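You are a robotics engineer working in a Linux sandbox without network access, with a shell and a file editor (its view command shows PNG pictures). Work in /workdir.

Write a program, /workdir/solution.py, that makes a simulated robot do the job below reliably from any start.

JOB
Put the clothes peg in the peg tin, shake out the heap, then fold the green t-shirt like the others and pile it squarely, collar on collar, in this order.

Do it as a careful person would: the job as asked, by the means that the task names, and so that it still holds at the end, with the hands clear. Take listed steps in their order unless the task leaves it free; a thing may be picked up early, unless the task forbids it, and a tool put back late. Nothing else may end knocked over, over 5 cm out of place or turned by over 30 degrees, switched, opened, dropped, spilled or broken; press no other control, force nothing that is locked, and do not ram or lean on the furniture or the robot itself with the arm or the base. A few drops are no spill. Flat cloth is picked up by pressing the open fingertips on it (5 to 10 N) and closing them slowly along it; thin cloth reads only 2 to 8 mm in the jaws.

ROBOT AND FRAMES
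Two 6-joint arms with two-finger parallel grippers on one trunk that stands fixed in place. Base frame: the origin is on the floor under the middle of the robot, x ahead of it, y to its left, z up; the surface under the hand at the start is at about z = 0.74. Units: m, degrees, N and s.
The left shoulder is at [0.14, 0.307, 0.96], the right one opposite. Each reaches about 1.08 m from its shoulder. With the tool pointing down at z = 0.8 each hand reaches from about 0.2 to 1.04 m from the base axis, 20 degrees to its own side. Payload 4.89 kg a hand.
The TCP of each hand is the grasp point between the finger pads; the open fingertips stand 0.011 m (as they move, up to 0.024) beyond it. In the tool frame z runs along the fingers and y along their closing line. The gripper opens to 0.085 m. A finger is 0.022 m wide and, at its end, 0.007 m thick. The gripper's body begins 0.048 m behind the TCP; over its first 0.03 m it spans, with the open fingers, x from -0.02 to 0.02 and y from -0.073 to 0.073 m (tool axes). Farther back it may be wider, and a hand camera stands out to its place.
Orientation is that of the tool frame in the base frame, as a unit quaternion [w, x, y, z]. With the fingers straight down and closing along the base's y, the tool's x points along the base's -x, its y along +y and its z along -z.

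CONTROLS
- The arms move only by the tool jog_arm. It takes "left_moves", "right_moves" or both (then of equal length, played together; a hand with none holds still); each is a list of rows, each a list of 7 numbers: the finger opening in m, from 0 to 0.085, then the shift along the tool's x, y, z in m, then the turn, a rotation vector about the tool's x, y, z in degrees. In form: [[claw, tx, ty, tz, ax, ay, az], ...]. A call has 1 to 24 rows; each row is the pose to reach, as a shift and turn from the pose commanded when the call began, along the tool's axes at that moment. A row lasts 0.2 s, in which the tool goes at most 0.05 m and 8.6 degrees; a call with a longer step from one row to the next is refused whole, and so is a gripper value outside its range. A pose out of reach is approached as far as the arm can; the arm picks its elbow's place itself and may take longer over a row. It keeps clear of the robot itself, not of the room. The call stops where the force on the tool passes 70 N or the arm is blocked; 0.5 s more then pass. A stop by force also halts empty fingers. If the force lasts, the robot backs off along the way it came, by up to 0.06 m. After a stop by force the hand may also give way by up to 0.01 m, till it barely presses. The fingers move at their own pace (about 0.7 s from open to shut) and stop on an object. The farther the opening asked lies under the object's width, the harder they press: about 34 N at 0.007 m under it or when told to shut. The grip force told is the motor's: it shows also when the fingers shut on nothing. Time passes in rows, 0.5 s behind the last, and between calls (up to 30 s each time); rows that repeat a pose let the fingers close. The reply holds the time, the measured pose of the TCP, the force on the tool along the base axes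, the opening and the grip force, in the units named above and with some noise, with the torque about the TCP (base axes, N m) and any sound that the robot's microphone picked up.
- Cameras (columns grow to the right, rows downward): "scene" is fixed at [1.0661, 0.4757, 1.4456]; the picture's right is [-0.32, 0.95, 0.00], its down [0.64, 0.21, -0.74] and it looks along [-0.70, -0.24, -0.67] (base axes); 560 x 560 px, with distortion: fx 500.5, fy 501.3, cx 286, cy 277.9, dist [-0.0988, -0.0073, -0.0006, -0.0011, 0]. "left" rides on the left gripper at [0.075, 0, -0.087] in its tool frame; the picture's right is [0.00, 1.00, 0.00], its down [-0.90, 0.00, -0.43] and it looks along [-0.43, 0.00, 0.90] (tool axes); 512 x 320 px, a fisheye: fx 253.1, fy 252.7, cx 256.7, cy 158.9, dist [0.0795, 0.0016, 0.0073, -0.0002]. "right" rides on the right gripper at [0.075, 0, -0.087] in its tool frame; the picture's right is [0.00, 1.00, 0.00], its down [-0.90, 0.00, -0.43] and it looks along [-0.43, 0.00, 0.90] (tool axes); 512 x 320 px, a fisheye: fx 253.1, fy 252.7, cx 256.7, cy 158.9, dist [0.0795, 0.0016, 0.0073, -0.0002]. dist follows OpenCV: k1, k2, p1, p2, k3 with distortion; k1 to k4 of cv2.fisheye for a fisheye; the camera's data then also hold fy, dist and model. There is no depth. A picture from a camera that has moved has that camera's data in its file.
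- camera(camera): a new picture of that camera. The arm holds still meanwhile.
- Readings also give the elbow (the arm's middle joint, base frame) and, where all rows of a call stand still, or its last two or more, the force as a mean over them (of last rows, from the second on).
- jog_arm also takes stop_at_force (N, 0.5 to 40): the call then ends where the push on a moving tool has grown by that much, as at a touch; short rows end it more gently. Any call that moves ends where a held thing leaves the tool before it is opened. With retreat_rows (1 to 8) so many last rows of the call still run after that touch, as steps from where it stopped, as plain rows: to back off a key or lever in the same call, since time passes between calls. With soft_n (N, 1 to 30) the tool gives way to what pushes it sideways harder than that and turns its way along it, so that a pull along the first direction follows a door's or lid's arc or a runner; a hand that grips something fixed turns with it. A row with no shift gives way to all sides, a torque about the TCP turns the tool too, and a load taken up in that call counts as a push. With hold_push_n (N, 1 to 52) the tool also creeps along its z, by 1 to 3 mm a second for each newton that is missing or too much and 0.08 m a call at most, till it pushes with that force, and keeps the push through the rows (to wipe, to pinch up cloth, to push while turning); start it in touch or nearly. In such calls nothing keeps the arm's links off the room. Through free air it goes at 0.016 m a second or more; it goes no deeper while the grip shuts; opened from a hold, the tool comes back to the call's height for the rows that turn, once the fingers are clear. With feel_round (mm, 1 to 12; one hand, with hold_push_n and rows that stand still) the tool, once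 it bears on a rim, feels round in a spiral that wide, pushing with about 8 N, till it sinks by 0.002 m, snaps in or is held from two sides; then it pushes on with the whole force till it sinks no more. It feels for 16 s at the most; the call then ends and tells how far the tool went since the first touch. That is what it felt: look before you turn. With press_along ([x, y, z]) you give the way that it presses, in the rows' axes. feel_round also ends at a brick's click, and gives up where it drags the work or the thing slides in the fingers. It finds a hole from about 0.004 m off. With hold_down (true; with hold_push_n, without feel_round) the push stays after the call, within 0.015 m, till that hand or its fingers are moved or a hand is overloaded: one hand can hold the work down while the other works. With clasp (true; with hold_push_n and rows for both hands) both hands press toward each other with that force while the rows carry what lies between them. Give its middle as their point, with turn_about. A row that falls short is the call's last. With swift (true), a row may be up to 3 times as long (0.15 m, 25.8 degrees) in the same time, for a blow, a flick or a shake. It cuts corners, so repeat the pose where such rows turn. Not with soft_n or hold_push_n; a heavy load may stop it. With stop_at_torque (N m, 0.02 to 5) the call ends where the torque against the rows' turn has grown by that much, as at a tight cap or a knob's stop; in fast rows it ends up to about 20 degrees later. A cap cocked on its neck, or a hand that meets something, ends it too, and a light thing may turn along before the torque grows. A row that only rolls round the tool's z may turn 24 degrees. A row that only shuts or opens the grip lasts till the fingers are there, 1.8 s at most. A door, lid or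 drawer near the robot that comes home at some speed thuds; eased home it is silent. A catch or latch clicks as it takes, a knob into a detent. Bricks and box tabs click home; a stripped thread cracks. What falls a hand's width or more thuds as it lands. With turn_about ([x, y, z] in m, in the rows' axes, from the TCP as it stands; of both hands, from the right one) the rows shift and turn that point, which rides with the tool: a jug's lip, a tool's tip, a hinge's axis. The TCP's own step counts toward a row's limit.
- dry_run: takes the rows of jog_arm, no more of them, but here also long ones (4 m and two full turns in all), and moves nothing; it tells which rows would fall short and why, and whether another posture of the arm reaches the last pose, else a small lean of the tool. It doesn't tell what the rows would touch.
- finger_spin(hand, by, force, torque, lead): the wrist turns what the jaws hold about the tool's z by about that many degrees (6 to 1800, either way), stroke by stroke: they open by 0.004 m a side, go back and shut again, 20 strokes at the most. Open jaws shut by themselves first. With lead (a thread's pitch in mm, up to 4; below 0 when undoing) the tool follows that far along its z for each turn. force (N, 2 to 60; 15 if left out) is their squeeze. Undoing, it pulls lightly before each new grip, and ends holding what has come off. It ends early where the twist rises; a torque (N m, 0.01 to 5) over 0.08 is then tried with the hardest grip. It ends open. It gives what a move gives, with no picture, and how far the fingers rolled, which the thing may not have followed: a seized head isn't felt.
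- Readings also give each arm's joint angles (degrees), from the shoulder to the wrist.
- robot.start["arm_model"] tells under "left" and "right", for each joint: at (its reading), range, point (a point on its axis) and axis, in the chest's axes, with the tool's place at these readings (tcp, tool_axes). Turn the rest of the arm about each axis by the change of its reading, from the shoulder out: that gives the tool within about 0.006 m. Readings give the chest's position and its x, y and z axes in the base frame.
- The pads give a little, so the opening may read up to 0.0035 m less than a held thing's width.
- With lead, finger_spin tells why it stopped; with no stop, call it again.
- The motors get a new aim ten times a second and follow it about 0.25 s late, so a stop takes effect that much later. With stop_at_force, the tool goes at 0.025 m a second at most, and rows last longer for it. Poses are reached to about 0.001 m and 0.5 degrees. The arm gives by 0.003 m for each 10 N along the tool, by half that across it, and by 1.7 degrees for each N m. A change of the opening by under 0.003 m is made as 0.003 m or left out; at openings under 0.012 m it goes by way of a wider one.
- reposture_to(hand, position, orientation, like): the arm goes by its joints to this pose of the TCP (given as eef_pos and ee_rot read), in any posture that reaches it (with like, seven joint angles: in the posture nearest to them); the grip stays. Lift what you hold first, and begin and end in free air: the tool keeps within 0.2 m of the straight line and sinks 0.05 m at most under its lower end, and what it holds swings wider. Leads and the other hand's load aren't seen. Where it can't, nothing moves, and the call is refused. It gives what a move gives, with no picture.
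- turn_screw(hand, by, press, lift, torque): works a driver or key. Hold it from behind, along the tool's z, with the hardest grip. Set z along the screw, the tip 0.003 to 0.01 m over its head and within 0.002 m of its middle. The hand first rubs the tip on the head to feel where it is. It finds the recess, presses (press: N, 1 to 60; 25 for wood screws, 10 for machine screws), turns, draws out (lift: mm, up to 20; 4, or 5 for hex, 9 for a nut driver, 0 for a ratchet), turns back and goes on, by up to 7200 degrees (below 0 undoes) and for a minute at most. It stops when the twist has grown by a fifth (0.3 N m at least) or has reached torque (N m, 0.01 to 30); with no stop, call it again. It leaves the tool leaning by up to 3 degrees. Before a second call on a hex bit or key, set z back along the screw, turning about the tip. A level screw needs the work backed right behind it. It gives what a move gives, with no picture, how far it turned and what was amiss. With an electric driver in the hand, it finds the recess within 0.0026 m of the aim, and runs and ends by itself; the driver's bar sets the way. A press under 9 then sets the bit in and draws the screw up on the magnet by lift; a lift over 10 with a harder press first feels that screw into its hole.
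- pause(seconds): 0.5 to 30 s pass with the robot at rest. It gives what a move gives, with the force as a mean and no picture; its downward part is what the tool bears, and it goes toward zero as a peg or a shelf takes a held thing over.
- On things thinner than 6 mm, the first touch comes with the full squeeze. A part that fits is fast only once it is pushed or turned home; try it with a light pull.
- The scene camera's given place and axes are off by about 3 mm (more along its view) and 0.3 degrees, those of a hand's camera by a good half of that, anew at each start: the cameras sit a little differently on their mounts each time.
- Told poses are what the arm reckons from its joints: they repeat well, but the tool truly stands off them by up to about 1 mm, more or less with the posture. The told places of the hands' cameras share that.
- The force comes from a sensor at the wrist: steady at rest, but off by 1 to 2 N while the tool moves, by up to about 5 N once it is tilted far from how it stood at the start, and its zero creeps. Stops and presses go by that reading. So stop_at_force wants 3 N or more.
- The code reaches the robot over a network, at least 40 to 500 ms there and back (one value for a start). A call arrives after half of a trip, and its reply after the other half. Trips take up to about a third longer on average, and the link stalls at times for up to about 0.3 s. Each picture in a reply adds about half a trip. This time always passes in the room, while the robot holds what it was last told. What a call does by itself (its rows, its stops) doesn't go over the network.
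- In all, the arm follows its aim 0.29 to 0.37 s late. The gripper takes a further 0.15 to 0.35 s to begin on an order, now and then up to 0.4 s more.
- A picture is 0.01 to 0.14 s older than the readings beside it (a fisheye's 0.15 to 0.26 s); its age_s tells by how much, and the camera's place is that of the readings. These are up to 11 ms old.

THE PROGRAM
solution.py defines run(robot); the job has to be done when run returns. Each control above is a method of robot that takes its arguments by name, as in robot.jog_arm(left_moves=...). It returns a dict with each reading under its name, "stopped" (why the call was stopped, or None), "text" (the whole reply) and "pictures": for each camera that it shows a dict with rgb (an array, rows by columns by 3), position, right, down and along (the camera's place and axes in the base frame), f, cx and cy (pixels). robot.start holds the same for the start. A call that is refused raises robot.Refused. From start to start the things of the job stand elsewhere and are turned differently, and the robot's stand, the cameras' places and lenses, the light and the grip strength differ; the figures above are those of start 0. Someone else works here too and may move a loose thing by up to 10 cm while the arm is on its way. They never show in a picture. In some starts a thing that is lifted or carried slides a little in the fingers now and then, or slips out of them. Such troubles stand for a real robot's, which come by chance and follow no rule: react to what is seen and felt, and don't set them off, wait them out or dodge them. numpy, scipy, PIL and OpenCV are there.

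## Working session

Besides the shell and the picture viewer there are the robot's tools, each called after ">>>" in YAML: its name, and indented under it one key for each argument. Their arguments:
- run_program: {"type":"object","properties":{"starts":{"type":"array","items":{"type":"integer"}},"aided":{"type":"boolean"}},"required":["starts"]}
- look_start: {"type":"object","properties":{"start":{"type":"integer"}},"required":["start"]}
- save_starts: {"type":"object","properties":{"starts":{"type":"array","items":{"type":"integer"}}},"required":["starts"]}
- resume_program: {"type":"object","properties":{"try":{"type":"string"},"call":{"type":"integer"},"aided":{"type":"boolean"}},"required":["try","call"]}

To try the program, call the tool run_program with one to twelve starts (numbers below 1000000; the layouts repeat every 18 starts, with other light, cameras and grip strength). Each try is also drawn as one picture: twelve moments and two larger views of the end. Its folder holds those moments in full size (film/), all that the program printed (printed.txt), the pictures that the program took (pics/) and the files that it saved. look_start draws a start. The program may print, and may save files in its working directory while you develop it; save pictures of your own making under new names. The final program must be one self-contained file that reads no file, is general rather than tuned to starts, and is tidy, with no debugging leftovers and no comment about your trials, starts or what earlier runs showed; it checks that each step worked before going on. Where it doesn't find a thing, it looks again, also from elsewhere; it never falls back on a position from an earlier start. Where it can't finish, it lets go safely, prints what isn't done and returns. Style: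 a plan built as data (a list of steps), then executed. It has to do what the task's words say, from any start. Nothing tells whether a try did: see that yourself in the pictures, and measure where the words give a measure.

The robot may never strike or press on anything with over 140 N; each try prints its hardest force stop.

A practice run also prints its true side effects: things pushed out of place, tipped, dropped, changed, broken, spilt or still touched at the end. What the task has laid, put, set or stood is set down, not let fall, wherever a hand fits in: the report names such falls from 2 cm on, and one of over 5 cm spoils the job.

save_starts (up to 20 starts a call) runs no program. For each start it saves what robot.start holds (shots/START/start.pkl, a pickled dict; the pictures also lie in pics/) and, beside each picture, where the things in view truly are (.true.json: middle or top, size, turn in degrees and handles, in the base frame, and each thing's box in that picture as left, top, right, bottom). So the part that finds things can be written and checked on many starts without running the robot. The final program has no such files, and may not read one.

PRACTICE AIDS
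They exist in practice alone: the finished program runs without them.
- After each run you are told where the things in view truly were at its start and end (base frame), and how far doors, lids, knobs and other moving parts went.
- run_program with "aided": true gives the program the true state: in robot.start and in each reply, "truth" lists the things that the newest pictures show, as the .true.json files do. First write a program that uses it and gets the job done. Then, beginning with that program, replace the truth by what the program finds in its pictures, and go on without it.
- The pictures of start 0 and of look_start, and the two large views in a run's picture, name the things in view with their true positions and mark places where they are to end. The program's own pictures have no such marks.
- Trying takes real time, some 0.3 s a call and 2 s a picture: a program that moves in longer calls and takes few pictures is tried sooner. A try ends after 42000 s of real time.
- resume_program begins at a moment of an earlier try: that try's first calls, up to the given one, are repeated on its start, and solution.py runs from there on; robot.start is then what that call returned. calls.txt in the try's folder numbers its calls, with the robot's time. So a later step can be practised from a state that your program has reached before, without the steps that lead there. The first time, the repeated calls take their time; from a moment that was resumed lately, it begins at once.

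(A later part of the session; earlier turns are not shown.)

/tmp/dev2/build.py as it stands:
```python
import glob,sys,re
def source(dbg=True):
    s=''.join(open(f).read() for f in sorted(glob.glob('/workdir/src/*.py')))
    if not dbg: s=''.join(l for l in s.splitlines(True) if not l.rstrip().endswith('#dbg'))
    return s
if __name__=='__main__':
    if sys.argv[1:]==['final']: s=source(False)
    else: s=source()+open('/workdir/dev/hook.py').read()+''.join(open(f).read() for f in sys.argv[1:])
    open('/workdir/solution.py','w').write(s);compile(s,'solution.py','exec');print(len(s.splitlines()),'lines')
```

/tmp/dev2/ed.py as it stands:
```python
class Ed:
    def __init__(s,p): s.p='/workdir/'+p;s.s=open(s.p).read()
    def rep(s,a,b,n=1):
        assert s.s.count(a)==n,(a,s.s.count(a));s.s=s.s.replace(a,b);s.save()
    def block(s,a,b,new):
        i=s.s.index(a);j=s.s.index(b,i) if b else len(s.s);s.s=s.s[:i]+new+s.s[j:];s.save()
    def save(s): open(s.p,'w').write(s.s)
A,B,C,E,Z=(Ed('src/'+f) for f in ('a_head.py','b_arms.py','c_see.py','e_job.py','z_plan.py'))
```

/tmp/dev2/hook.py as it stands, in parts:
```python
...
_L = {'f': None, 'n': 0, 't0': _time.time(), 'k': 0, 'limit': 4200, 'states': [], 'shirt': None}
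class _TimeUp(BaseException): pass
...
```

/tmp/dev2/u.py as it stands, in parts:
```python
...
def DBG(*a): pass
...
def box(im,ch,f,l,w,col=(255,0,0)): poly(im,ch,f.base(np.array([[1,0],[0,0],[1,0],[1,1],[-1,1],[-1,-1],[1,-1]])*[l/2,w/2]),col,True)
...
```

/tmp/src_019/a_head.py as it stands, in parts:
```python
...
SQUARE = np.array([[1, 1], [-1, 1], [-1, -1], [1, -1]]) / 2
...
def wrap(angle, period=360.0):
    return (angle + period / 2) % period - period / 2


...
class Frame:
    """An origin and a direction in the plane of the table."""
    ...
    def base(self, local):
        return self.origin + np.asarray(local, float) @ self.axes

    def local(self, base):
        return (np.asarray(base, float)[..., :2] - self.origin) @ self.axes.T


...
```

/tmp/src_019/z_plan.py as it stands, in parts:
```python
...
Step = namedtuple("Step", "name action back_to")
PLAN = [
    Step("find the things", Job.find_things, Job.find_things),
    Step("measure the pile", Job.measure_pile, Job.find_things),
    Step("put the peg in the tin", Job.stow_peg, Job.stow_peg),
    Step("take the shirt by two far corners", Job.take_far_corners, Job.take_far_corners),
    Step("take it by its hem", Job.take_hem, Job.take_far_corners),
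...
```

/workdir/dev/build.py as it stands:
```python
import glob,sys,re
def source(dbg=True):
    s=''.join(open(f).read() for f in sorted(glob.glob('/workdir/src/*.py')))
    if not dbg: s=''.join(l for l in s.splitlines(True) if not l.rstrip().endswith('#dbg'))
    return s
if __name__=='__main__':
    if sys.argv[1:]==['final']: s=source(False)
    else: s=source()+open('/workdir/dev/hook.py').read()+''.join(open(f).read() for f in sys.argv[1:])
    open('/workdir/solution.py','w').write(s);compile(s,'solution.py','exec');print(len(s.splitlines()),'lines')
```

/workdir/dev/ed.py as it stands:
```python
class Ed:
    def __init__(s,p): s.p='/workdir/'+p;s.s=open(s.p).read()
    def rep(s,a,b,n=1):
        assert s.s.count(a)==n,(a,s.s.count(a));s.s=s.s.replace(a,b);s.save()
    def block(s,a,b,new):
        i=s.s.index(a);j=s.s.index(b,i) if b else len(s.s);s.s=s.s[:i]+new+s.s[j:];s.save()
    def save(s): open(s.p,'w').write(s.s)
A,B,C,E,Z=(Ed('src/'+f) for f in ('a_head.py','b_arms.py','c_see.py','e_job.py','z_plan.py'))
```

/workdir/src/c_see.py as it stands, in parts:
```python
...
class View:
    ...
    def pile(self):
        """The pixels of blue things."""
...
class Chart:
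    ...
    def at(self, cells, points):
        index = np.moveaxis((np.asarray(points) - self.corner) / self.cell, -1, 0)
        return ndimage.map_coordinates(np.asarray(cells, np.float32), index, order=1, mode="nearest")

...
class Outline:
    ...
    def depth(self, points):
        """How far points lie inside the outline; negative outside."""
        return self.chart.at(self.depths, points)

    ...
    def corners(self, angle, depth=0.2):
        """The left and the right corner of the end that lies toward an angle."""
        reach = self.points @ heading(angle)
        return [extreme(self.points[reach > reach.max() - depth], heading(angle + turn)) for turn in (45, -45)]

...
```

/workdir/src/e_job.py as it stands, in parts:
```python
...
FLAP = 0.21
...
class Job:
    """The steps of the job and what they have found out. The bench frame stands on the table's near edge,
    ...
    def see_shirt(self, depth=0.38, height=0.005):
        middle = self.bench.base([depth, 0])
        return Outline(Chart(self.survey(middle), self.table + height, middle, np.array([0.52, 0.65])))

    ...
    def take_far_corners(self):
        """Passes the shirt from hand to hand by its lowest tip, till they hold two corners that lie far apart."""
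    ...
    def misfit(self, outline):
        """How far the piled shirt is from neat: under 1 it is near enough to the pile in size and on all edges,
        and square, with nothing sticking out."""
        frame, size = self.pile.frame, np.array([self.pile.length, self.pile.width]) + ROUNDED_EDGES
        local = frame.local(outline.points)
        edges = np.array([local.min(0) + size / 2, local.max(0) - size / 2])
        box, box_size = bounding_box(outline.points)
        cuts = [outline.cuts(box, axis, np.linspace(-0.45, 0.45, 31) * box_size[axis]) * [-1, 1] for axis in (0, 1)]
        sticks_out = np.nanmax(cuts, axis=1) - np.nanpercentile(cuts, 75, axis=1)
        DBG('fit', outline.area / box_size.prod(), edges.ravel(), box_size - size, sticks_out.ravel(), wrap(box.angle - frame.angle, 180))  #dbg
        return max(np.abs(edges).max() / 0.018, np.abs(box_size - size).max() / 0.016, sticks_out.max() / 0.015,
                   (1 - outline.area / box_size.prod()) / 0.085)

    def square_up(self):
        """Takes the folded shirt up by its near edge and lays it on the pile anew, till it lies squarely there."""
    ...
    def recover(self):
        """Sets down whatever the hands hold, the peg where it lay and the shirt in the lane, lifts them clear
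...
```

View /workdir/dev/v.png

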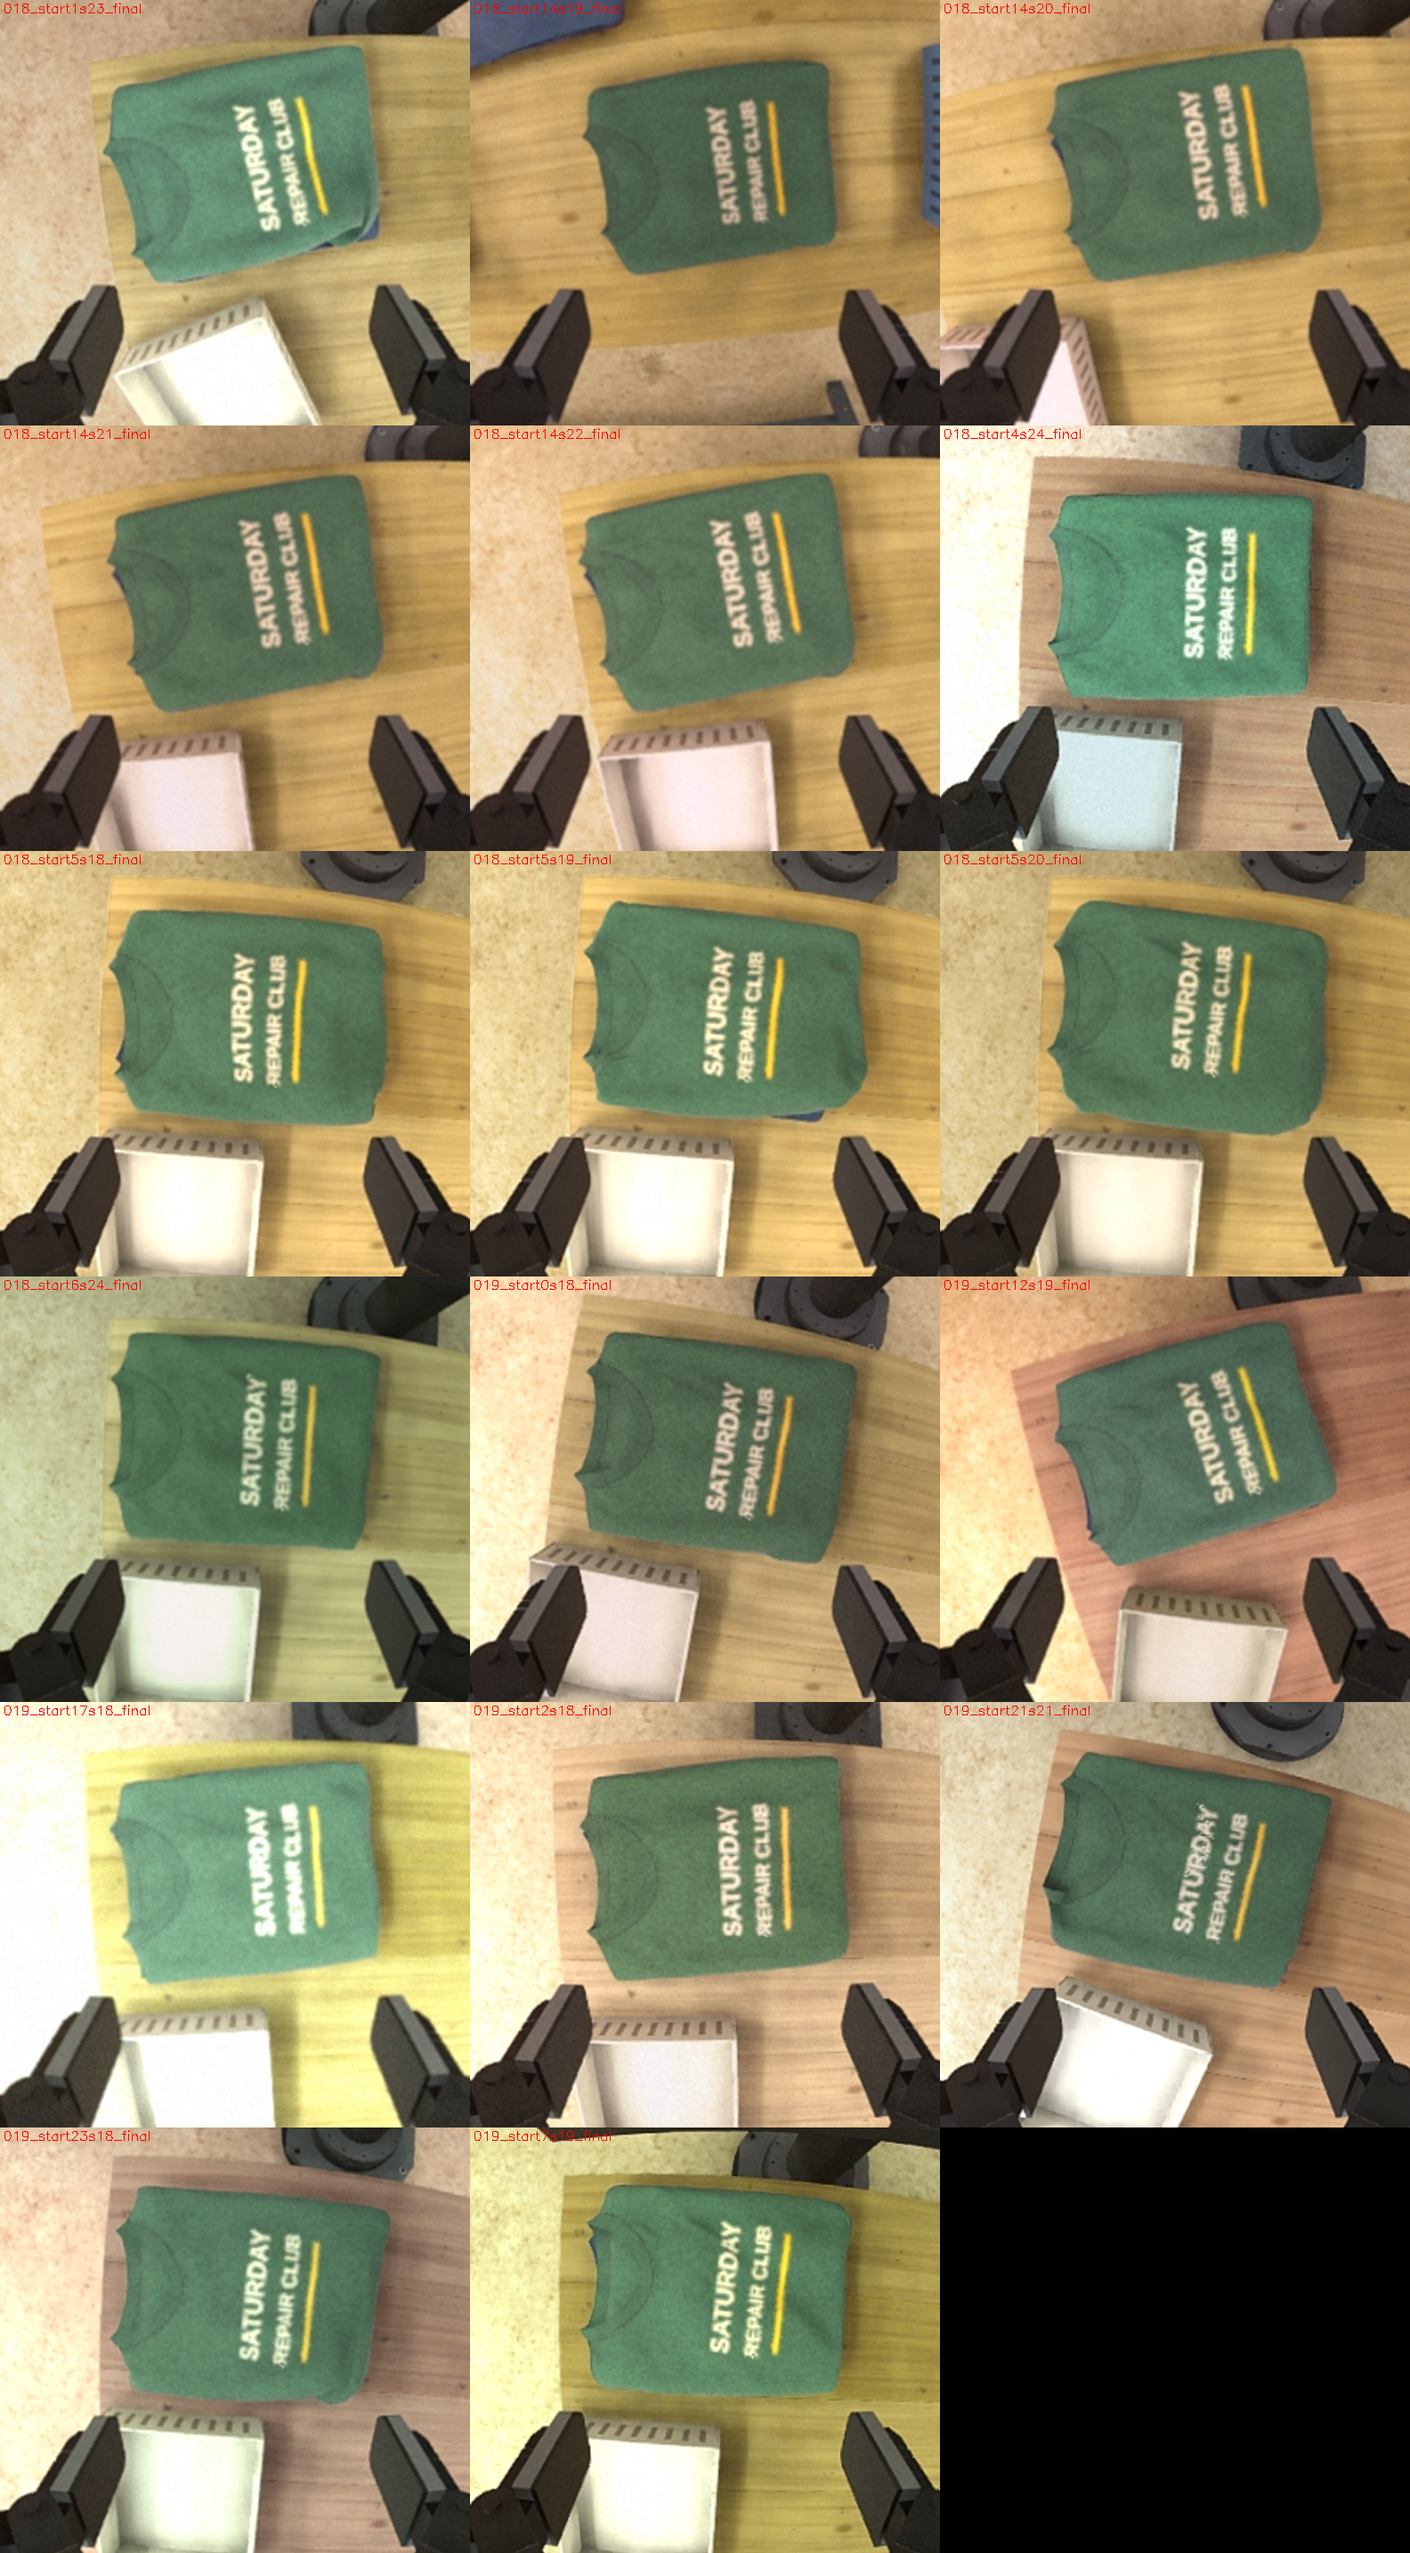

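```bash
cd /workdir/dev && cat > /tmp/e1.py <<'EOF'
from ed import *
E.rep('''        DBG('fit', outline.area / box_size.prod(), edges.ravel(), box_size - size, sticks_out.ravel(), wrap(box.angle - frame.angle, 180))  #dbg
''','''        corners = box.base(SQUARE * box_size)
        bluntness = -outline.depth(corners[frame.local(corners)[:, 0] < 0])
        DBG('fit', outline.area / box_size.prod(), *[(q.ravel() * 1000).round().astype(int) for q in (edges, box_size - size, sticks_out, bluntness[np.argsort(-frame.local(corners[frame.local(corners)[:, 0] < 0])[:, 1])])], wrap(box.angle - frame.angle, 180))  #dbg
''')
E.rep('''(1 - outline.area / box_size.prod()) / 0.085)''','''(1 - outline.area / box_size.prod()) / 0.085, bluntness.max() / 0.025)''')
E.rep('''and square, with nothing sticking out."""''','''and square, with crisp corners at the fold and nothing sticking out."""''')
EOF
python3 - < /tmp/e1.py; cat > relay.py <<'EOF'

_L['limit'] = 12500
_legs = Job.laying_legs
def _lead_legs(self, hold, rest, station, slant, wider):
    over, out, back, release = _legs(self, hold, rest, station, slant, wider)
    if _L['lead']:
        width, top = self.pile.width + wider, rest.height
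        edge = Frame(rest.frame.base([station, -self.pile.width / 2]), rest.frame.angle + 90)
        slanted = Frame(edge.base([0, -slant]), edge.angle)
        out = [hold.at(slanted, width - 0.01 - left + lead, top + width + left) for left, lead in ((FLAP - 0.01, 0), (0.09, 0), (0.05, 0.055), (-0.03, 0))]
    return over, out, back, release
Job.laying_legs = _lead_legs
_lay = Job.lay_by_crease
def _lay2(self, *a):
    _L['lead'] = not _L.get('lead', int(self.table * 1e5) % 2)
    DBG('lay lead', _L['lead'])
    _lay(self, *a)
Job.lay_by_crease = _lay2
def _again(job):
    if job.pile.frame.origin[1] < -0.6: raise _TimeUp()
    job.leniency = -1
    for _ in range(2):
        try: job.square_up()
        except Setback as s:
            DBG('SETBACK (harness)', s)
            if 'neatly' not in str(s): break
    job.recover()
    job.take_far_corners()
    job.recover()
    job.see_shirt()
    raise _TimeUp()
def _again_once(job):
    try: _again(job)
    except Setback as s: DBG('SETBACK (harness)', s); job.recover(); job.see_shirt(); raise _TimeUp()
PLAN.append(Step("harness", _again_once, _again_once))
EOF
cd ..; python3 dev/build.py && D=0 P=1 python3 dev/fake.py 100 | uniq | cut -c1-100 | tail -20; python3 dev/build.py dev/relay.py; rm -rf /tmp/src_022; cp -r src /tmp/src_022
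```

```text
1521 lines
1556 lines
Traceback (most recent call last):
  File "/workdir/dev/fake.py", line 65, in <module>
    g={};exec(compile(open('/workdir/solution.py').read(),'/workdir/solution.py','exec'),g);f=Fake(int(n))
                                                                                              ~~~~^^^^^^^^
  File "/workdir/dev/fake.py", line 14, in __init__
    V=[u.View(u.loadpic([f for f in sorted(glob.glob(d+f'/pics/*{c}.png')) if '/000_' not in f][0])) for c in u.HANDS]
                        ~~~~~~~~~~~~~~~~~~~~~~~~~~~~~~~~~~~~~~~~~~~~~~~~~~~~~~~~~~~~~~~~~~~~~~~^^^
IndexError: list index out of range
```

```bash
cd /workdir; sed -n 1,20p dev/fake.py | cut -c1-200; python3 dev/build.py && D=0 P=1 timeout 500 python3 dev/fake.py 3 | uniq | cut -c1-100 | tail -12; python3 dev/build.py dev/relay.py
```

```text
"""Kinematics-only stand-in with flat-picture cameras, to catch coding errors and reach problems before a slow try."""
import sys,pickle,json,numpy as np,os,glob,cv2
from scipy.spatial.transform import Rotation as Rot
sys.path.insert(0,'/workdir/dev')
import u
ns={}
exec(open('/workdir/dev/base.py').read()+open('/workdir/dev/kin.py').read(),ns)
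class Fake:
    class Refused(Exception): pass
    def __init__(s,n):
        s.start=pickle.load(open(f'/workdir/shots/{n}/start.pkl','rb'))
        s.s=dict(s.start); s.s['text']=''
        d=(glob.glob(f'/workdir/runs/00[67]_start{n}')+[f'/workdir/runs/{"003" if n<12 else "005"}_start{n}'])[0]
        V=[u.View(u.loadpic([f for f in sorted(glob.glob(d+f'/pics/*{c}.png')) if '/000_' not in f][0])) for c in u.HANDS]
        hp=u.truth(n)['green work t-shirt']['centre'][:2]
        for v in V: v.tints=u.find_heap(u.Chart([v],0.8,hp,0.3,0.005))[1]
        s.ch=u.Chart(V,0.775,[0.65,0],np.array([0.7,1.1]),0.002);s.tex=u.rgb(s.ch);s.polys=None;s.width=0.014
        m=u.grown(u.Outline(s.ch).mask,14);s.G=np.median(s.tex[u.shrunk(m,30)],0).tolist();s.bare=s.tex.copy();s.bare[m|(u.grown(s.ch.of(u.View.shirt)>.5,4))|((abs(s.ch.grid[...,1]-hp[1])<0.25)&(s.ch.
    def camera(s,camera):
        p=dict(s.start['pictures'][camera]);H,W=p['rgb'].shape[:2]
1521 lines
Done: the peg is in its tin and the green t-shirt lies folded on the pile.
# 3
 85[   4|195.6] REACH right row 4 [1.   0.01 0.78] 0.817 90 -117 REACH right row 5 [1.02 0.03 0.78] 
1556 lines
```

>>> run_program:
  starts: [39,41,32,26,27,29,33,19,28,31,34,57]
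  aided: true

```text
start 39: the program ran to its end; ended at 619 s after 264 calls; force stops 0; side effects: none; picture: runs/022_start39/film.png
truly, at the start (base frame, m): clothes peg middle [0.687, 0.372, 0.748], turned 142.0 degrees; peg tin top [0.747, 0.513, 0.746], turned -77.0 degrees; green work t-shirt middle [0.798, 0.104, 0.796], its own corners (two of the hem, then the upper outer ends) [[0.873, 0.054, 0.743], [0.837, 0.079, 0.743], [0.879, 0.133, 0.759], [0.882, 0.116, 0.743]], the middle of its top edge [0.781, 0.115, 0.838], 10% lying open; peg tin middle [0.747, 0.513, 0.762], turned -77.0 degrees
truly, at the end (base frame, m): clothes peg middle [0.747, 0.513, 0.752], turned 151.0 degrees; peg tin top [0.747, 0.513, 0.746], turned -77.0 degrees; green work t-shirt middle [0.761, 0.113, 0.767], its own corners (two of the hem, then the upper outer ends) [[0.803, 0.303, 0.743], [0.726, 0.288, 0.752], [0.722, -0.043, 0.746], [0.779, 0.044, 0.744]], the middle of its top edge [0.629, -0.01, 0.789], 23% lying open
Setback in 'take the shirt by two far corners': a move was cut short: the arm can't get there
Setback in 'take the shirt by two far corners': a pinch caught no cloth

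start 41: the program ran to its end; ended at 332 s after 119 calls; force stops 0; side effects: none; picture: runs/022_start41/film.png
truly, at the start (base frame, m): clothes peg middle [0.327, 0.087, 0.737], turned 117.0 degrees; peg tin top [0.415, 0.212, 0.735], turned -91.0 degrees; green work t-shirt middle [0.499, -0.147, 0.771], its own corners (two of the hem, then the upper outer ends) [[0.61, -0.151, 0.733], [0.485, -0.173, 0.732], [0.6, -0.055, 0.734], [0.572, -0.22, 0.732]], the middle of its top edge [0.385, -0.104, 0.734], 12% lying open; grey work shorts middle [0.781, 0.316, 0.77], its own corners (two of the hem, then the upper outer ends) [[0.737, 0.266, 0.737], [0.835, 0.219, 0.737], [0.851, 0.407, 0.737], [0.719, 0.349, 0.737]], the middle of its top edge [0.705, 0.412, 0.737], 20% lying open; small laundry basket middle [0.783, 0.316, 0.776], turned -95.0 degrees; peg tin middle [0.415, 0.212, 0.751], turned -91.0 degrees
truly, at the end (base frame, m): clothes peg middle [0.416, 0.208, 0.741], turned 134.0 degrees; peg tin top [0.415, 0.212, 0.735], turned -91.0 degrees; green work t-shirt middle [0.398, -0.586, 0.784], its own corners (two of the hem, then the upper outer ends) [[0.41, -0.717, 0.771], [0.35, -0.711, 0.773], [0.427, -0.647, 0.779], [0.342, -0.608, 0.778]], the middle of its top edge [0.391, -0.768, 0.772], 27% lying open; peg tin middle [0.415, 0.212, 0.751], turned -91.0 degrees; grey work shorts middle [0.781, 0.316, 0.77], its own corners (two of the hem, then the upper outer ends) [[0.737, 0.266, 0.737], [0.835, 0.219, 0.737], [0.851, 0.407, 0.737], [0.719, 0.349, 0.737]], the middle of its top edge [0.705, 0.412, 0.737], 20% lying open; small laundry basket middle [0.783, 0.316, 0.776], turned -95.0 degrees; folded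 blue t-shirt middle [0.401, -0.61, 0.76], turned 174.0 degrees; folded red t-shirt middle [0.395, -0.617, 0.74], turned 173.0 degrees

start 32: the program ran to its end; ended at 749 s after 255 calls; force stops 0; side effects: work tee is still touched; picture: runs/022_start32/film.png
truly, at the start (base frame, m): clothes peg middle [0.33, -0.065, 0.744], turned -134.0 degrees; peg tin top [0.316, 0.079, 0.742], turned -84.0 degrees; green work t-shirt middle [0.507, -0.274, 0.793], its own corners (two of the hem, then the upper outer ends) [[0.419, -0.251, 0.74], [0.461, -0.263, 0.74], [0.438, -0.327, 0.756], [0.43, -0.312, 0.739]], the middle of its top edge [0.526, -0.279, 0.835], 10% lying open; grey work shorts middle [0.702, 0.229, 0.778], its own corners (two of the hem, then the upper outer ends) [[0.669, 0.171, 0.745], [0.774, 0.145, 0.745], [0.751, 0.332, 0.745], [0.634, 0.248, 0.745]], the middle of its top edge [0.607, 0.307, 0.745], 20% lying open; small laundry basket middle [0.704, 0.229, 0.783], turned -83.0 degrees; peg tin middle [0.316, 0.079, 0.758], turned -84.0 degrees; folded blue t-shirt middle [0.508, -0.761, 0.768], turned -171.0 degrees; folded red t-shirt middle [0.506, -0.768, 0.747], turned -173.0 degrees
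truly, at the end (base frame, m): clothes peg middle [0.317, 0.081, 0.748], turned -38.0 degrees; peg tin top [0.316, 0.079, 0.742], turned -84.0 degrees; green work t-shirt middle [0.782, -0.241, 0.745], its own corners (two of the hem, then the upper outer ends) [[0.79, -0.52, 0.74], [0.566, -0.15, 0.743], [0.592, -0.074, 0.741], [0.847, -0.485, 0.743]], the middle of its top edge [0.624, -0.329, 0.74], 48% lying open; small laundry basket middle [0.704, 0.229, 0.783], turned -83.0 degrees; grey work shorts middle [0.702, 0.229, 0.778], its own corners (two of the hem, then the upper outer ends) [[0.669, 0.171, 0.745], [0.774, 0.145, 0.745], [0.751, 0.332, 0.745], [0.634, 0.248, 0.745]], the middle of its top edge [0.607, 0.307, 0.745], 20% lying open; peg tin middle [0.316, 0.079, 0.758], turned -84.0 degrees
Setback in 'get it squarely on the pile': a pinch caught no cloth

start 26: the program ran to its end; ended at 693 s after 254 calls; force stops 0; side effects: work tee is still touched; picture: runs/022_start26/film.png
truly, at the start (base frame, m): clothes peg middle [0.527, 0.295, 0.739], turned 35.0 degrees; peg tin top [0.601, 0.399, 0.737], turned -134.0 degrees; green work t-shirt middle [0.61, 0.006, 0.773], its own corners (two of the hem, then the upper outer ends) [[0.501, 0.026, 0.736], [0.628, 0.03, 0.735], [0.497, -0.07, 0.737], [0.549, 0.089, 0.734]], the middle of its top edge [0.716, -0.054, 0.736], 12% lying open; peg tin middle [0.601, 0.399, 0.753], turned -134.0 degrees
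truly, at the end (base frame, m): clothes peg middle [0.604, 0.399, 0.743], turned 2.0 degrees; peg tin top [0.601, 0.399, 0.737], turned -134.0 degrees; green work t-shirt middle [0.539, 0.036, 1.296], its own corners (two of the hem, then the upper outer ends) [[0.591, 0.238, 0.941], [0.483, -0.204, 0.981], [0.457, -0.315, 1.461], [0.634, 0.404, 1.465]], the middle of its top edge [0.541, 0.038, 1.349], 10% lying open
Setback in 'shake it out and spread it': the shirt doesn't come to lie open
Setback in 'get it squarely on the pile': the shirt doesn't lie neatly on the pile

start 27: the program ran to its end; ended at 441 s after 189 calls; force stops 0; side effects: none; picture: runs/022_start27/film.png
truly, at the start (base frame, m): clothes peg middle [0.35, 0.38, 0.749], turned 14.0 degrees; peg tin top [0.33, 0.531, 0.747], turned -71.0 degrees; green work t-shirt middle [0.5, 0.137, 0.784], its own corners (two of the hem, then the upper outer ends) [[0.61, 0.149, 0.746], [0.49, 0.109, 0.745], [0.587, 0.242, 0.747], [0.582, 0.075, 0.744]], the middle of its top edge [0.381, 0.163, 0.746], 12% lying open; peg tin middle [0.33, 0.531, 0.763], turned -71.0 degrees; grey work shorts middle [0.714, 0.635, 0.783], its own corners (two of the hem, then the upper outer ends) [[0.677, 0.579, 0.75], [0.78, 0.546, 0.75], [0.77, 0.735, 0.75], [0.648, 0.659, 0.75]], the middle of its top edge [0.625, 0.719, 0.75], 20% lying open
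truly, at the end (base frame, m): clothes peg middle [0.331, 0.53, 0.753], turned 66.0 degrees; peg tin top [0.33, 0.531, 0.747], turned -71.0 degrees; green work t-shirt middle [0.524, 0.127, 0.769], its own corners (two of the hem, then the upper outer ends) [[0.532, 0.253, 0.745], [0.397, 0.311, 0.745], [0.671, 0.098, 0.753], [0.475, -0.036, 0.768]], the middle of its top edge [0.487, 0.005, 0.748], 24% lying open

start 29: the program ran to its end; ended at 677 s after 261 calls; force stops 0; side effects: work tee is still touched; picture: runs/022_start29/film.png
truly, at the start (base frame, m): clothes peg middle [0.316, 0.268, 0.738], turned 157.0 degrees; peg tin top [0.408, 0.458, 0.736], turned 140.0 degrees; green work t-shirt middle [0.507, 0.115, 0.773], its own corners (two of the hem, then the upper outer ends) [[0.398, 0.095, 0.735], [0.515, 0.144, 0.734], [0.428, 0.004, 0.736], [0.42, 0.171, 0.734]], the middle of its top edge [0.627, 0.097, 0.735], 12% lying open; peg tin middle [0.408, 0.458, 0.752], turned 140.0 degrees; grey work shorts middle [0.701, 0.617, 0.772], its own corners (two of the hem, then the upper outer ends) [[0.668, 0.558, 0.739], [0.774, 0.533, 0.739], [0.75, 0.72, 0.739], [0.634, 0.636, 0.739]], the middle of its top edge [0.606, 0.694, 0.739], 20% lying open; small laundry basket middle [0.703, 0.617, 0.777], turned -83.0 degrees
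truly, at the end (base frame, m): clothes peg middle [0.409, 0.456, 0.742], turned -174.0 degrees; peg tin top [0.408, 0.458, 0.736], turned 140.0 degrees; green work t-shirt middle [0.661, -0.336, 0.886], its own corners (two of the hem, then the upper outer ends) [[0.579, -0.484, 0.773], [0.697, -0.472, 0.924], [0.679, -0.393, 0.809], [0.51, -0.409, 0.773]], the middle of its top edge [0.714, -0.511, 0.918], 15% lying open; folded blue t-shirt middle [0.521, -0.368, 0.762], turned -172.0 degrees; small laundry basket middle [0.863, -0.357, 0.777], turned -94.0 degrees; folded red t-shirt middle [0.518, -0.377, 0.742], turned -174.0 degrees
Setback in 'fold its sides under': the first fold isn't right

start 33: the program ran to its end; ended at 657 s after 245 calls; force stops 0; side effects: work tee is still touched; picture: runs/022_start33/film.png
truly, at the start (base frame, m): clothes peg middle [0.316, 0.115, 0.75], turned 170.0 degrees; peg tin top [0.324, 0.307, 0.748], turned -88.0 degrees; green work t-shirt middle [0.503, -0.083, 0.784], its own corners (two of the hem, then the upper outer ends) [[0.613, -0.065, 0.747], [0.495, -0.111, 0.746], [0.584, 0.027, 0.747], [0.589, -0.14, 0.745]], the middle of its top edge [0.383, -0.063, 0.747], 12% lying open; grey work shorts middle [0.691, 0.426, 0.784], its own corners (two of the hem, then the upper outer ends) [[0.657, 0.368, 0.751], [0.762, 0.341, 0.751], [0.742, 0.529, 0.751], [0.624, 0.446, 0.751]], the middle of its top edge [0.597, 0.505, 0.751], 20% lying open; small laundry basket middle [0.693, 0.427, 0.789], turned -84.0 degrees; peg tin middle [0.324, 0.307, 0.764], turned -88.0 degrees
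truly, at the end (base frame, m): clothes peg middle [0.326, 0.31, 0.754], turned 138.0 degrees; peg tin top [0.328, 0.31, 0.748], turned -85.0 degrees; green work t-shirt middle [0.484, -0.043, 0.766], its own corners (two of the hem, then the upper outer ends) [[0.675, 0.208, 0.746], [0.711, -0.255, 0.746], [0.366, -0.252, 0.847], [0.319, 0.15, 0.838]], the middle of its top edge [0.463, -0.048, 0.75], 54% lying open; peg tin middle [0.328, 0.31, 0.764], turned -85.0 degrees; folded blue t-shirt middle [0.481, -0.543, 0.774], turned -172.0 degrees; folded red t-shirt middle [0.479, -0.55, 0.753], turned -174.0 degrees
Setback in 'fold its sides under': the first fold isn't right
Setback in 'fold its sides under': the first fold isn't right

start 19: the program ran to its end; ended at 515 s after 207 calls; force stops 0; side effects: none; picture: runs/022_start19/film.png
truly, at the start (base frame, m): clothes peg middle [0.281, 0.218, 0.739], turned 88.0 degrees; peg tin top [0.367, 0.318, 0.737], turned -93.0 degrees; green work t-shirt middle [0.497, 0.005, 0.787], its own corners (two of the hem, then the upper outer ends) [[0.583, -0.021, 0.734], [0.542, -0.007, 0.734], [0.566, 0.056, 0.75], [0.574, 0.041, 0.734]], the middle of its top edge [0.478, 0.011, 0.829], 10% lying open; grey work shorts middle [0.691, 0.51, 0.772], its own corners (two of the hem, then the upper outer ends) [[0.657, 0.452, 0.739], [0.762, 0.424, 0.739], [0.744, 0.612, 0.739], [0.625, 0.531, 0.739]], the middle of its top edge [0.599, 0.59, 0.739], 20% lying open; small laundry basket middle [0.693, 0.51, 0.778], turned -85.0 degrees; peg tin middle [0.367, 0.318, 0.753], turned -93.0 degrees
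truly, at the end (base frame, m): clothes peg middle [0.371, 0.316, 0.743], turned 131.0 degrees; peg tin top [0.369, 0.319, 0.737], turned -92.0 degrees; green work t-shirt middle [0.508, -0.012, 0.758], its own corners (two of the hem, then the upper outer ends) [[0.346, 0.127, 0.734], [0.387, 0.109, 0.734], [0.535, -0.116, 0.744], [0.576, -0.054, 0.74]], the middle of its top edge [0.42, -0.159, 0.741], 23% lying open
Setback in 'put the peg in the tin': the peg isn't between the fingers

start 28: the program ran to its end; ended at 678 s after 289 calls; force stops 1, the hardest at 70 N; side effects: work tee is still touched; picture: runs/022_start28/film.png
truly, at the start (base frame, m): clothes peg middle [0.361, 0.359, 0.739], turned -107.0 degrees; peg tin top [0.457, 0.487, 0.737], turned -87.0 degrees; green work t-shirt middle [0.499, 0.164, 0.773], its own corners (two of the hem, then the upper outer ends) [[0.388, 0.158, 0.735], [0.51, 0.191, 0.734], [0.406, 0.064, 0.736], [0.421, 0.231, 0.734]], the middle of its top edge [0.616, 0.13, 0.736], 12% lying open; peg tin middle [0.457, 0.487, 0.753], turned -87.0 degrees; folded blue t-shirt middle [0.441, -0.325, 0.762], turned -179.0 degrees
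truly, at the end (base frame, m): clothes peg middle [0.457, 0.496, 0.743], turned -135.0 degrees; peg tin top [0.457, 0.487, 0.737], turned -87.0 degrees; green work t-shirt middle [0.616, 0.13, 0.738], its own corners (two of the hem, then the upper outer ends) [[0.329, 0.388, 0.743], [0.33, -0.112, 0.735], [0.773, -0.215, 0.735], [0.811, 0.4, 0.754]], the middle of its top edge [0.917, 0.121, 0.735], 87% lying open; peg tin middle [0.457, 0.487, 0.753], turned -87.0 degrees; folded red t-shirt middle [0.438, -0.332, 0.742], turned 180.0 degrees; folded blue t-shirt middle [0.441, -0.325, 0.762], turned -179.0 degrees
Setback in 'take it by its hem': a pinch caught no cloth
Setback in 'get it squarely on the pile': the shirt doesn't lie neatly on the pile
Setback in 'fold its sides under': the first fold isn't right

start 31: the program ran to its end; ended at 608 s after 242 calls; force stops 0; side effects: none; picture: runs/022_start31/film.png
truly, at the start (base frame, m): clothes peg middle [0.352, 0.222, 0.754], turned 101.0 degrees; peg tin top [0.403, 0.385, 0.752], turned -115.0 degrees; green work t-shirt middle [0.553, 0.047, 0.788], its own corners (two of the hem, then the upper outer ends) [[0.444, 0.026, 0.75], [0.56, 0.075, 0.749], [0.475, -0.066, 0.751], [0.466, 0.102, 0.749]], the middle of its top edge [0.673, 0.03, 0.751], 12% lying open; peg tin middle [0.403, 0.385, 0.768], turned -115.0 degrees
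truly, at the end (base frame, m): clothes peg middle [0.4, 0.385, 0.758], turned -159.0 degrees; peg tin top [0.403, 0.385, 0.752], turned -115.0 degrees; green work t-shirt middle [0.597, 0.031, 0.774], its own corners (two of the hem, then the upper outer ends) [[0.665, 0.17, 0.76], [0.405, 0.196, 0.749], [0.698, 0.099, 0.752], [0.467, -0.114, 0.749]], the middle of its top edge [0.656, -0.133, 0.751], 26% lying open

start 34: the program ran to its end; ended at 639 s after 225 calls; force stops 0; side effects: none; picture: runs/022_start34/film.png
truly, at the start (base frame, m): clothes peg middle [0.374, 0.257, 0.746], turned -161.0 degrees; peg tin top [0.446, 0.433, 0.744], turned -101.0 degrees; green work t-shirt middle [0.548, 0.047, 0.78], its own corners (two of the hem, then the upper outer ends) [[0.437, 0.041, 0.742], [0.559, 0.075, 0.741], [0.456, -0.054, 0.743], [0.469, 0.114, 0.741]], the middle of its top edge [0.665, 0.015, 0.743], 12% lying open; peg tin middle [0.446, 0.433, 0.76], turned -101.0 degrees; folded blue t-shirt middle [0.505, -0.414, 0.769], turned -172.0 degrees
truly, at the end (base frame, m): clothes peg middle [0.452, 0.428, 0.75], turned -146.0 degrees; peg tin top [0.446, 0.433, 0.744], turned -101.0 degrees; green work t-shirt middle [0.573, 0.085, 0.759], its own corners (two of the hem, then the upper outer ends) [[0.791, -0.107, 0.744], [0.699, 0.238, 0.741], [0.465, 0.252, 0.764], [0.462, -0.081, 0.747]], the middle of its top edge [0.567, 0.088, 0.75], 34% lying open

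start 57: the program ran to its end; ended at 503 s after 204 calls; force stops 0; side effects: none; picture: runs/022_start57/film.png
truly, at the start (base frame, m): clothes peg middle [0.687, 0.372, 0.738], turned 142.0 degrees; peg tin top [0.747, 0.513, 0.736], turned -77.0 degrees; green work t-shirt middle [0.798, 0.104, 0.787], its own corners (two of the hem, then the upper outer ends) [[0.873, 0.054, 0.734], [0.837, 0.079, 0.734], [0.879, 0.133, 0.75], [0.882, 0.116, 0.734]], the middle of its top edge [0.781, 0.115, 0.829], 10% lying open; peg tin middle [0.747, 0.513, 0.752], turned -77.0 degrees; folded blue t-shirt middle [0.627, -0.332, 0.762], turned 171.0 degrees; folded red t-shirt middle [0.624, -0.338, 0.742], turned 169.0 degrees
truly, at the end (base frame, m): clothes peg middle [0.752, 0.511, 0.742], turned 149.0 degrees; peg tin top [0.747, 0.513, 0.736], turned -77.0 degrees; green work t-shirt middle [0.783, 0.117, 0.758], its own corners (two of the hem, then the upper outer ends) [[0.937, 0.208, 0.754], [0.705, 0.293, 0.734], [0.779, 0.049, 0.752], [0.666, -0.006, 0.745]], the middle of its top edge [0.726, -0.028, 0.755], 23% lying open
Setback in 'put the peg in the tin': the peg isn't between the fingers
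```

```bash
cd /workdir; for d in runs/022*; do echo "## $d"; grep -E "^(== STEP harn|SETBACK|pushed|print|flat|half [0-9]|lay lead|final|fit|TIME|Traceback|[A-Za-z]*Error)" $d/log.txt | sed -E 's/([0-9]\.[0-9]{3})[0-9]+/\1/g; s/a move was cut short: //; s/  +/ /g; s/\[ /[/g' | awk '/^print/{printf "p2c %s; ",$(NF-1);next} /^flat/{printf "flat %s %s%s; ",$3,substr($5,1,1),substr($6,1,1);next} /^half/{printf "half %s %s %s; ",$2,$3,$4;next} /^lay/{printf "\n  L%s ",substr($3,1,1);next} /^final/{printf "z%s ",$2;next} {printf "%s; ",$0}'; echo; done
```

```text
## runs/022_start19
SETBACK the peg isn't between the fingers; flat 0.88 FT; p2c 0.230; flat 0.87 TT; half 0.362 [-0.24 0.232]; 
  LF z0.039 fit 0.921 [-7 -8 5 -3] [9 3] [2 2 11 3] [22 7] -0.967; == STEP harness after call 171; z0.039 fit 0.924 [-6 -9 5 -2] [8 4] [1 2 10 2] [23 7] -0.967; 
  LT SETBACK (harness) the arm can't get there; TIME UP; 
## runs/022_start26
SETBACK the shirt doesn't come to lie open; p2c 0.212; flat 0.89 TT; half 0.371 [-0.237 0.242]; 
  LF z0.067 fit 0.904 [-35 -2 1 -19] [33 -19] [3 1 9 5] [9 31] 1.107; 
  LT z0.071 fit 0.864 [-72 2 12 2] [84 -4] [3 3 9 18] [39 67] -0.972; 
  LF z0.066 fit 0.895 [-54 -1 16 3] [70 -1] [2 2 10 8] [27 53] -1.162; SETBACK the shirt doesn't lie neatly on the pile; TIME UP; 
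## runs/022_start27
flat 0.84 FT; p2c 0.229; flat 0.88 TT; half 0.364 [-0.238 0.238]; 
  LF z0.050 fit 0.935 [-4 -3 6 4] [11 5] [2 1 11 2] [21 10] -0.777; == STEP harness after call 111; z0.050 fit 0.934 [-4 -3 6 4] [10 6] [1 2 10 1] [22 10] -0.653; 
  LT z0.042 fit 0.931 [-11 -2 4 10] [15 11] [1 1 11 3] [19 12] -0.016; 
  LF z0.045 fit 0.921 [-10 0 8 5] [18 4] [2 1 11 2] [27 13] 0.305; SETBACK (harness) the shirt doesn't lie neatly on the pile; z0.045 fit 0.926 [-10 1 8 5] [17 3] [2 1 11 2] [27 13] 0.069; 
  LT z0.050 fit 0.915 [-12 -1 3 18] [15 18] [4 1 11 4] [29 15] 0.376; 
  LF z0.052 fit 0.907 [-16 1 6 4] [21 3] [4 1 12 2] [29 23] 1.542; SETBACK (harness) the shirt doesn't lie neatly on the pile; TIME UP; 
## runs/022_start28
SETBACK a pinch caught no cloth; flat 0.88 FT; p2c 0.230; flat 0.91 TF; p2c 0.231; flat 0.89 TT; half 0.353 [-0.252 0.238]; 
  LT z0.056 fit 0.868 [-52 -7 2 -2] [53 0] [1 4 17 18] [10 48] 2.040; 
  LF z0.062 fit 0.844 [-76 0 4 -3] [79 -4] [1 1 14 19] [15 71] 1.238; 
  LT z0.070 fit 0.860 [-64 -2 0 3] [63 2] [3 2 18 11] [12 61] 0.649; SETBACK the shirt doesn't lie neatly on the pile; p2c 0.215; flat 0.92 TT; half 0.382 [-0.238 0.235]; SETBACK the first fold isn't right; TIME UP; 
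## runs/022_start29
p2c 0.220; flat 0.94 TT; half 0.371 [-0.242 0.241]; SETBACK the first fold isn't right; flat 0.89 FT; p2c 0.226; flat 0.84 TT; half 0.358 [-0.241 0.239]; 
  LT z0.042 fit 0.933 [-10 -1 -5 1] [3 2] [1 2 11 2] [11 16] 0.523; == STEP harness after call 218; z0.042 fit 0.933 [-9 0 -5 1] [3 2] [1 2 9 3] [11 16] 0.597; 
  LF z0.037 fit 0.933 [1 -6 3 1] [5 3] [1 2 12 1] [14 14] -1.413; 
  LT z0.036 fit 0.924 [2 -3 2 10] [-1 12] [5 1 10 1] [18 11] -0.627; SETBACK (harness) the shirt doesn't lie neatly on the pile; z0.036 fit 0.915 [2 -3 3 11] [0 13] [5 1 10 1] [20 10] -0.726; 
  LF z0.049 fit 0.924 [-3 -5 -1 0] [-1 6] [2 1 11 1] [15 14] 0.673; 
  LT TIME UP; 
## runs/022_start31
p2c 0.222; flat 0.83 TT; half 0.365 [-0.242 0.241]; 
  LF z0.045 fit 0.907 [-13 -1 2 4] [17 3] [2 1 10 5] [31 22] -0.719; 
  LT z0.043 fit 0.918 [-17 -3 0 3] [12 8] [1 2 8 4] [22 23] 2.080; == STEP harness after call 164; z0.043 fit 0.915 [-17 -3 1 3] [14 7] [1 1 8 5] [24 21] 1.338; 
  LF z0.048 fit 0.926 [-5 -1 2 3] [8 3] [2 0 10 3] [18 17] -0.236; 
  LT z0.043 fit 0.923 [-2 -3 0 6] [6 5] [1 1 11 4] [20 18] -1.528; SETBACK (harness) the shirt doesn't lie neatly on the pile; z0.043 fit 0.926 [-1 -3 0 6] [4 6] [1 2 9 4] [19 17] -1.063; 
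  LF z0.057 fit 0.900 [-13 -1 -4 6] [8 8] [1 3 10 6] [21 22] 0.592; 
  LT z0.058 fit 0.893 [-18 -1 -2 8] [6 14] [4 3 9 6] [19 26] 2.945; SETBACK (harness) the shirt doesn't lie neatly on the pile; TIME UP; 
## runs/022_start32
flat 0.93 FT; p2c 0.235; flat 0.89 TT; half 0.355 [-0.248 0.241]; 
  LT pushed; z0.009 
  LF z0.065 fit 0.924 [2 -11 -1 7] [-2 12] [2 1 10 3] [26 10] -1.178; 
  LT SETBACK a pinch caught no cloth; pushed; flat 0.89 FT; p2c 0.237; flat 0.89 TT; half 0.360 [-0.243 0.24; 
  LF TIME UP; 
## runs/022_start33
p2c 0.216; flat 0.84 TT; half 0.377 [-0.237 0.241]; SETBACK the first fold isn't right; p2c 0.211; flat 0.86 TT; half 0.375 [-0.239 0.233]; SETBACK the first fold isn't right; TIME UP; 
## runs/022_start34
flat 0.9 FT; p2c 0.223; flat 0.88 TT; half 0.362 [-0.248 0.241]; 
  LF z0.040 fit 0.933 [-12 -4 -7 7] [1 9] [1 1 11 1] [21 10] 1.566; == STEP harness after call 147; z0.040 fit 0.930 [-12 -4 -5 8] [2 9] [1 1 12 1] [20 10] 1.857; 
  LT z0.046 fit 0.926 [-4 -7 1 3] [5 9] [1 3 11 3] [14 12] -0.126; 
  LF z0.044 fit 0.930 [-3 -1 1 7] [3 8] [1 3 10 2] [14 12] 0.316; SETBACK (harness) the shirt doesn't lie neatly on the pile; z0.044 fit 0.930 [-3 -1 1 6] [3 7] [1 2 10 3] [15 12] -0.056; 
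  LT z0.039 fit 0.931 [-3 -3 0 11] [3 15] [1 3 11 1] [11 13] 0.230; 
  LF z0.042 fit 0.918 [-11 -7 2 -4] [9 0] [1 2 15 4] [18 14] 1.313; SETBACK (harness) the shirt doesn't lie neatly on the pile; TIME UP; 
## runs/022_start39
SETBACK the arm can't get there; SETBACK a pinch caught no cloth; flat 0.81 FT; flat 0.8 FT; p2c 0.112; flat 0.74 TT; half 0.349 [-0.246 0.238]; 
  LF z0.047 fit 0.927 [-2 -2 -4 7] [-5 9] [2 0 8 7] [26 10] -0.888; 
  LT z0.050 fit 0.939 [2 -4 -7 9] [-8 12] [2 1 6 7] [15 9] 0.709; == STEP harness after call 186; z0.050 fit 0.936 [2 -4 -7 9] [-8 12] [2 1 6 7] [15 9] 0.821; 
  LF z0.051 fit 0.940 [4 -3 -5 2] [-9 4] [2 1 7 2] [15 12] 0.214; 
  LT z0.047 fit 0.942 [5 -3 -2 9] [-9 7] [0 1 6 3] [21 18] -1.626; SETBACK (harness) the shirt doesn't lie neatly on the pile; z0.047 fit 0.939 [4 -2 -2 11] [-8 7] [1 1 6 4] [23 18] -2.199; 
  LF z0.044 fit 0.919 [0 -4 -3 5] [-5 10] [3 2 9 3] [30 24] 0.764; 
  LT z0.044 fit 0.915 [6 -3 -4 12] [-11 15] [4 2 7 2] [29 20] 0.148; SETBACK (harness) the shirt doesn't lie neatly on the pile; TIME UP; 
## runs/022_start41
p2c 0.219; flat 0.91 TT; half 0.363 [-0.243 0.238]; 
  LT z0.069 fit 0.918 [-2 -8 1 0] [4 5] [1 2 12 6] [21 18] 1.330; == STEP harness after call 119; TIME UP; 
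## runs/022_start57
SETBACK the peg isn't between the fingers; p2c 0.197; flat 0.84 TT; half 0.356 [-0.238 0.236]; 
  LF z0.044 fit 0.926 [-7 -2 3 1] [10 3] [1 1 9 4] [24 21] -0.328; == STEP harness after call 126; z0.044 fit 0.925 [-7 -3 3 0] [10 3] [1 1 9 5] [22 21] 0.028; 
  LT z0.041 fit 0.930 [1 -3 4 16] [2 17] [1 1 11 2] [28 12] -1.282; 
  LF z0.039 fit 0.928 [-1 -5 2 6] [1 8] [1 1 9 3] [31 13] -1.943; SETBACK (harness) the shirt doesn't lie neatly on the pile; z0.039 fit 0.927 [-1 -5 2 6] [1 8] [1 1 9 3] [31 13] -1.908; 
  LT z0.039 fit 0.931 [-8 -2 -7 7] [1 8] [1 1 7 3] [22 15] -0.146; 
  LF z0.046 fit 0.926 [0 -1 -2 1] [-1 1] [2 1 9 3] [25 14] -0.353; SETBACK (harness) the shirt doesn't lie neatly on the pile; TIME UP; 
```

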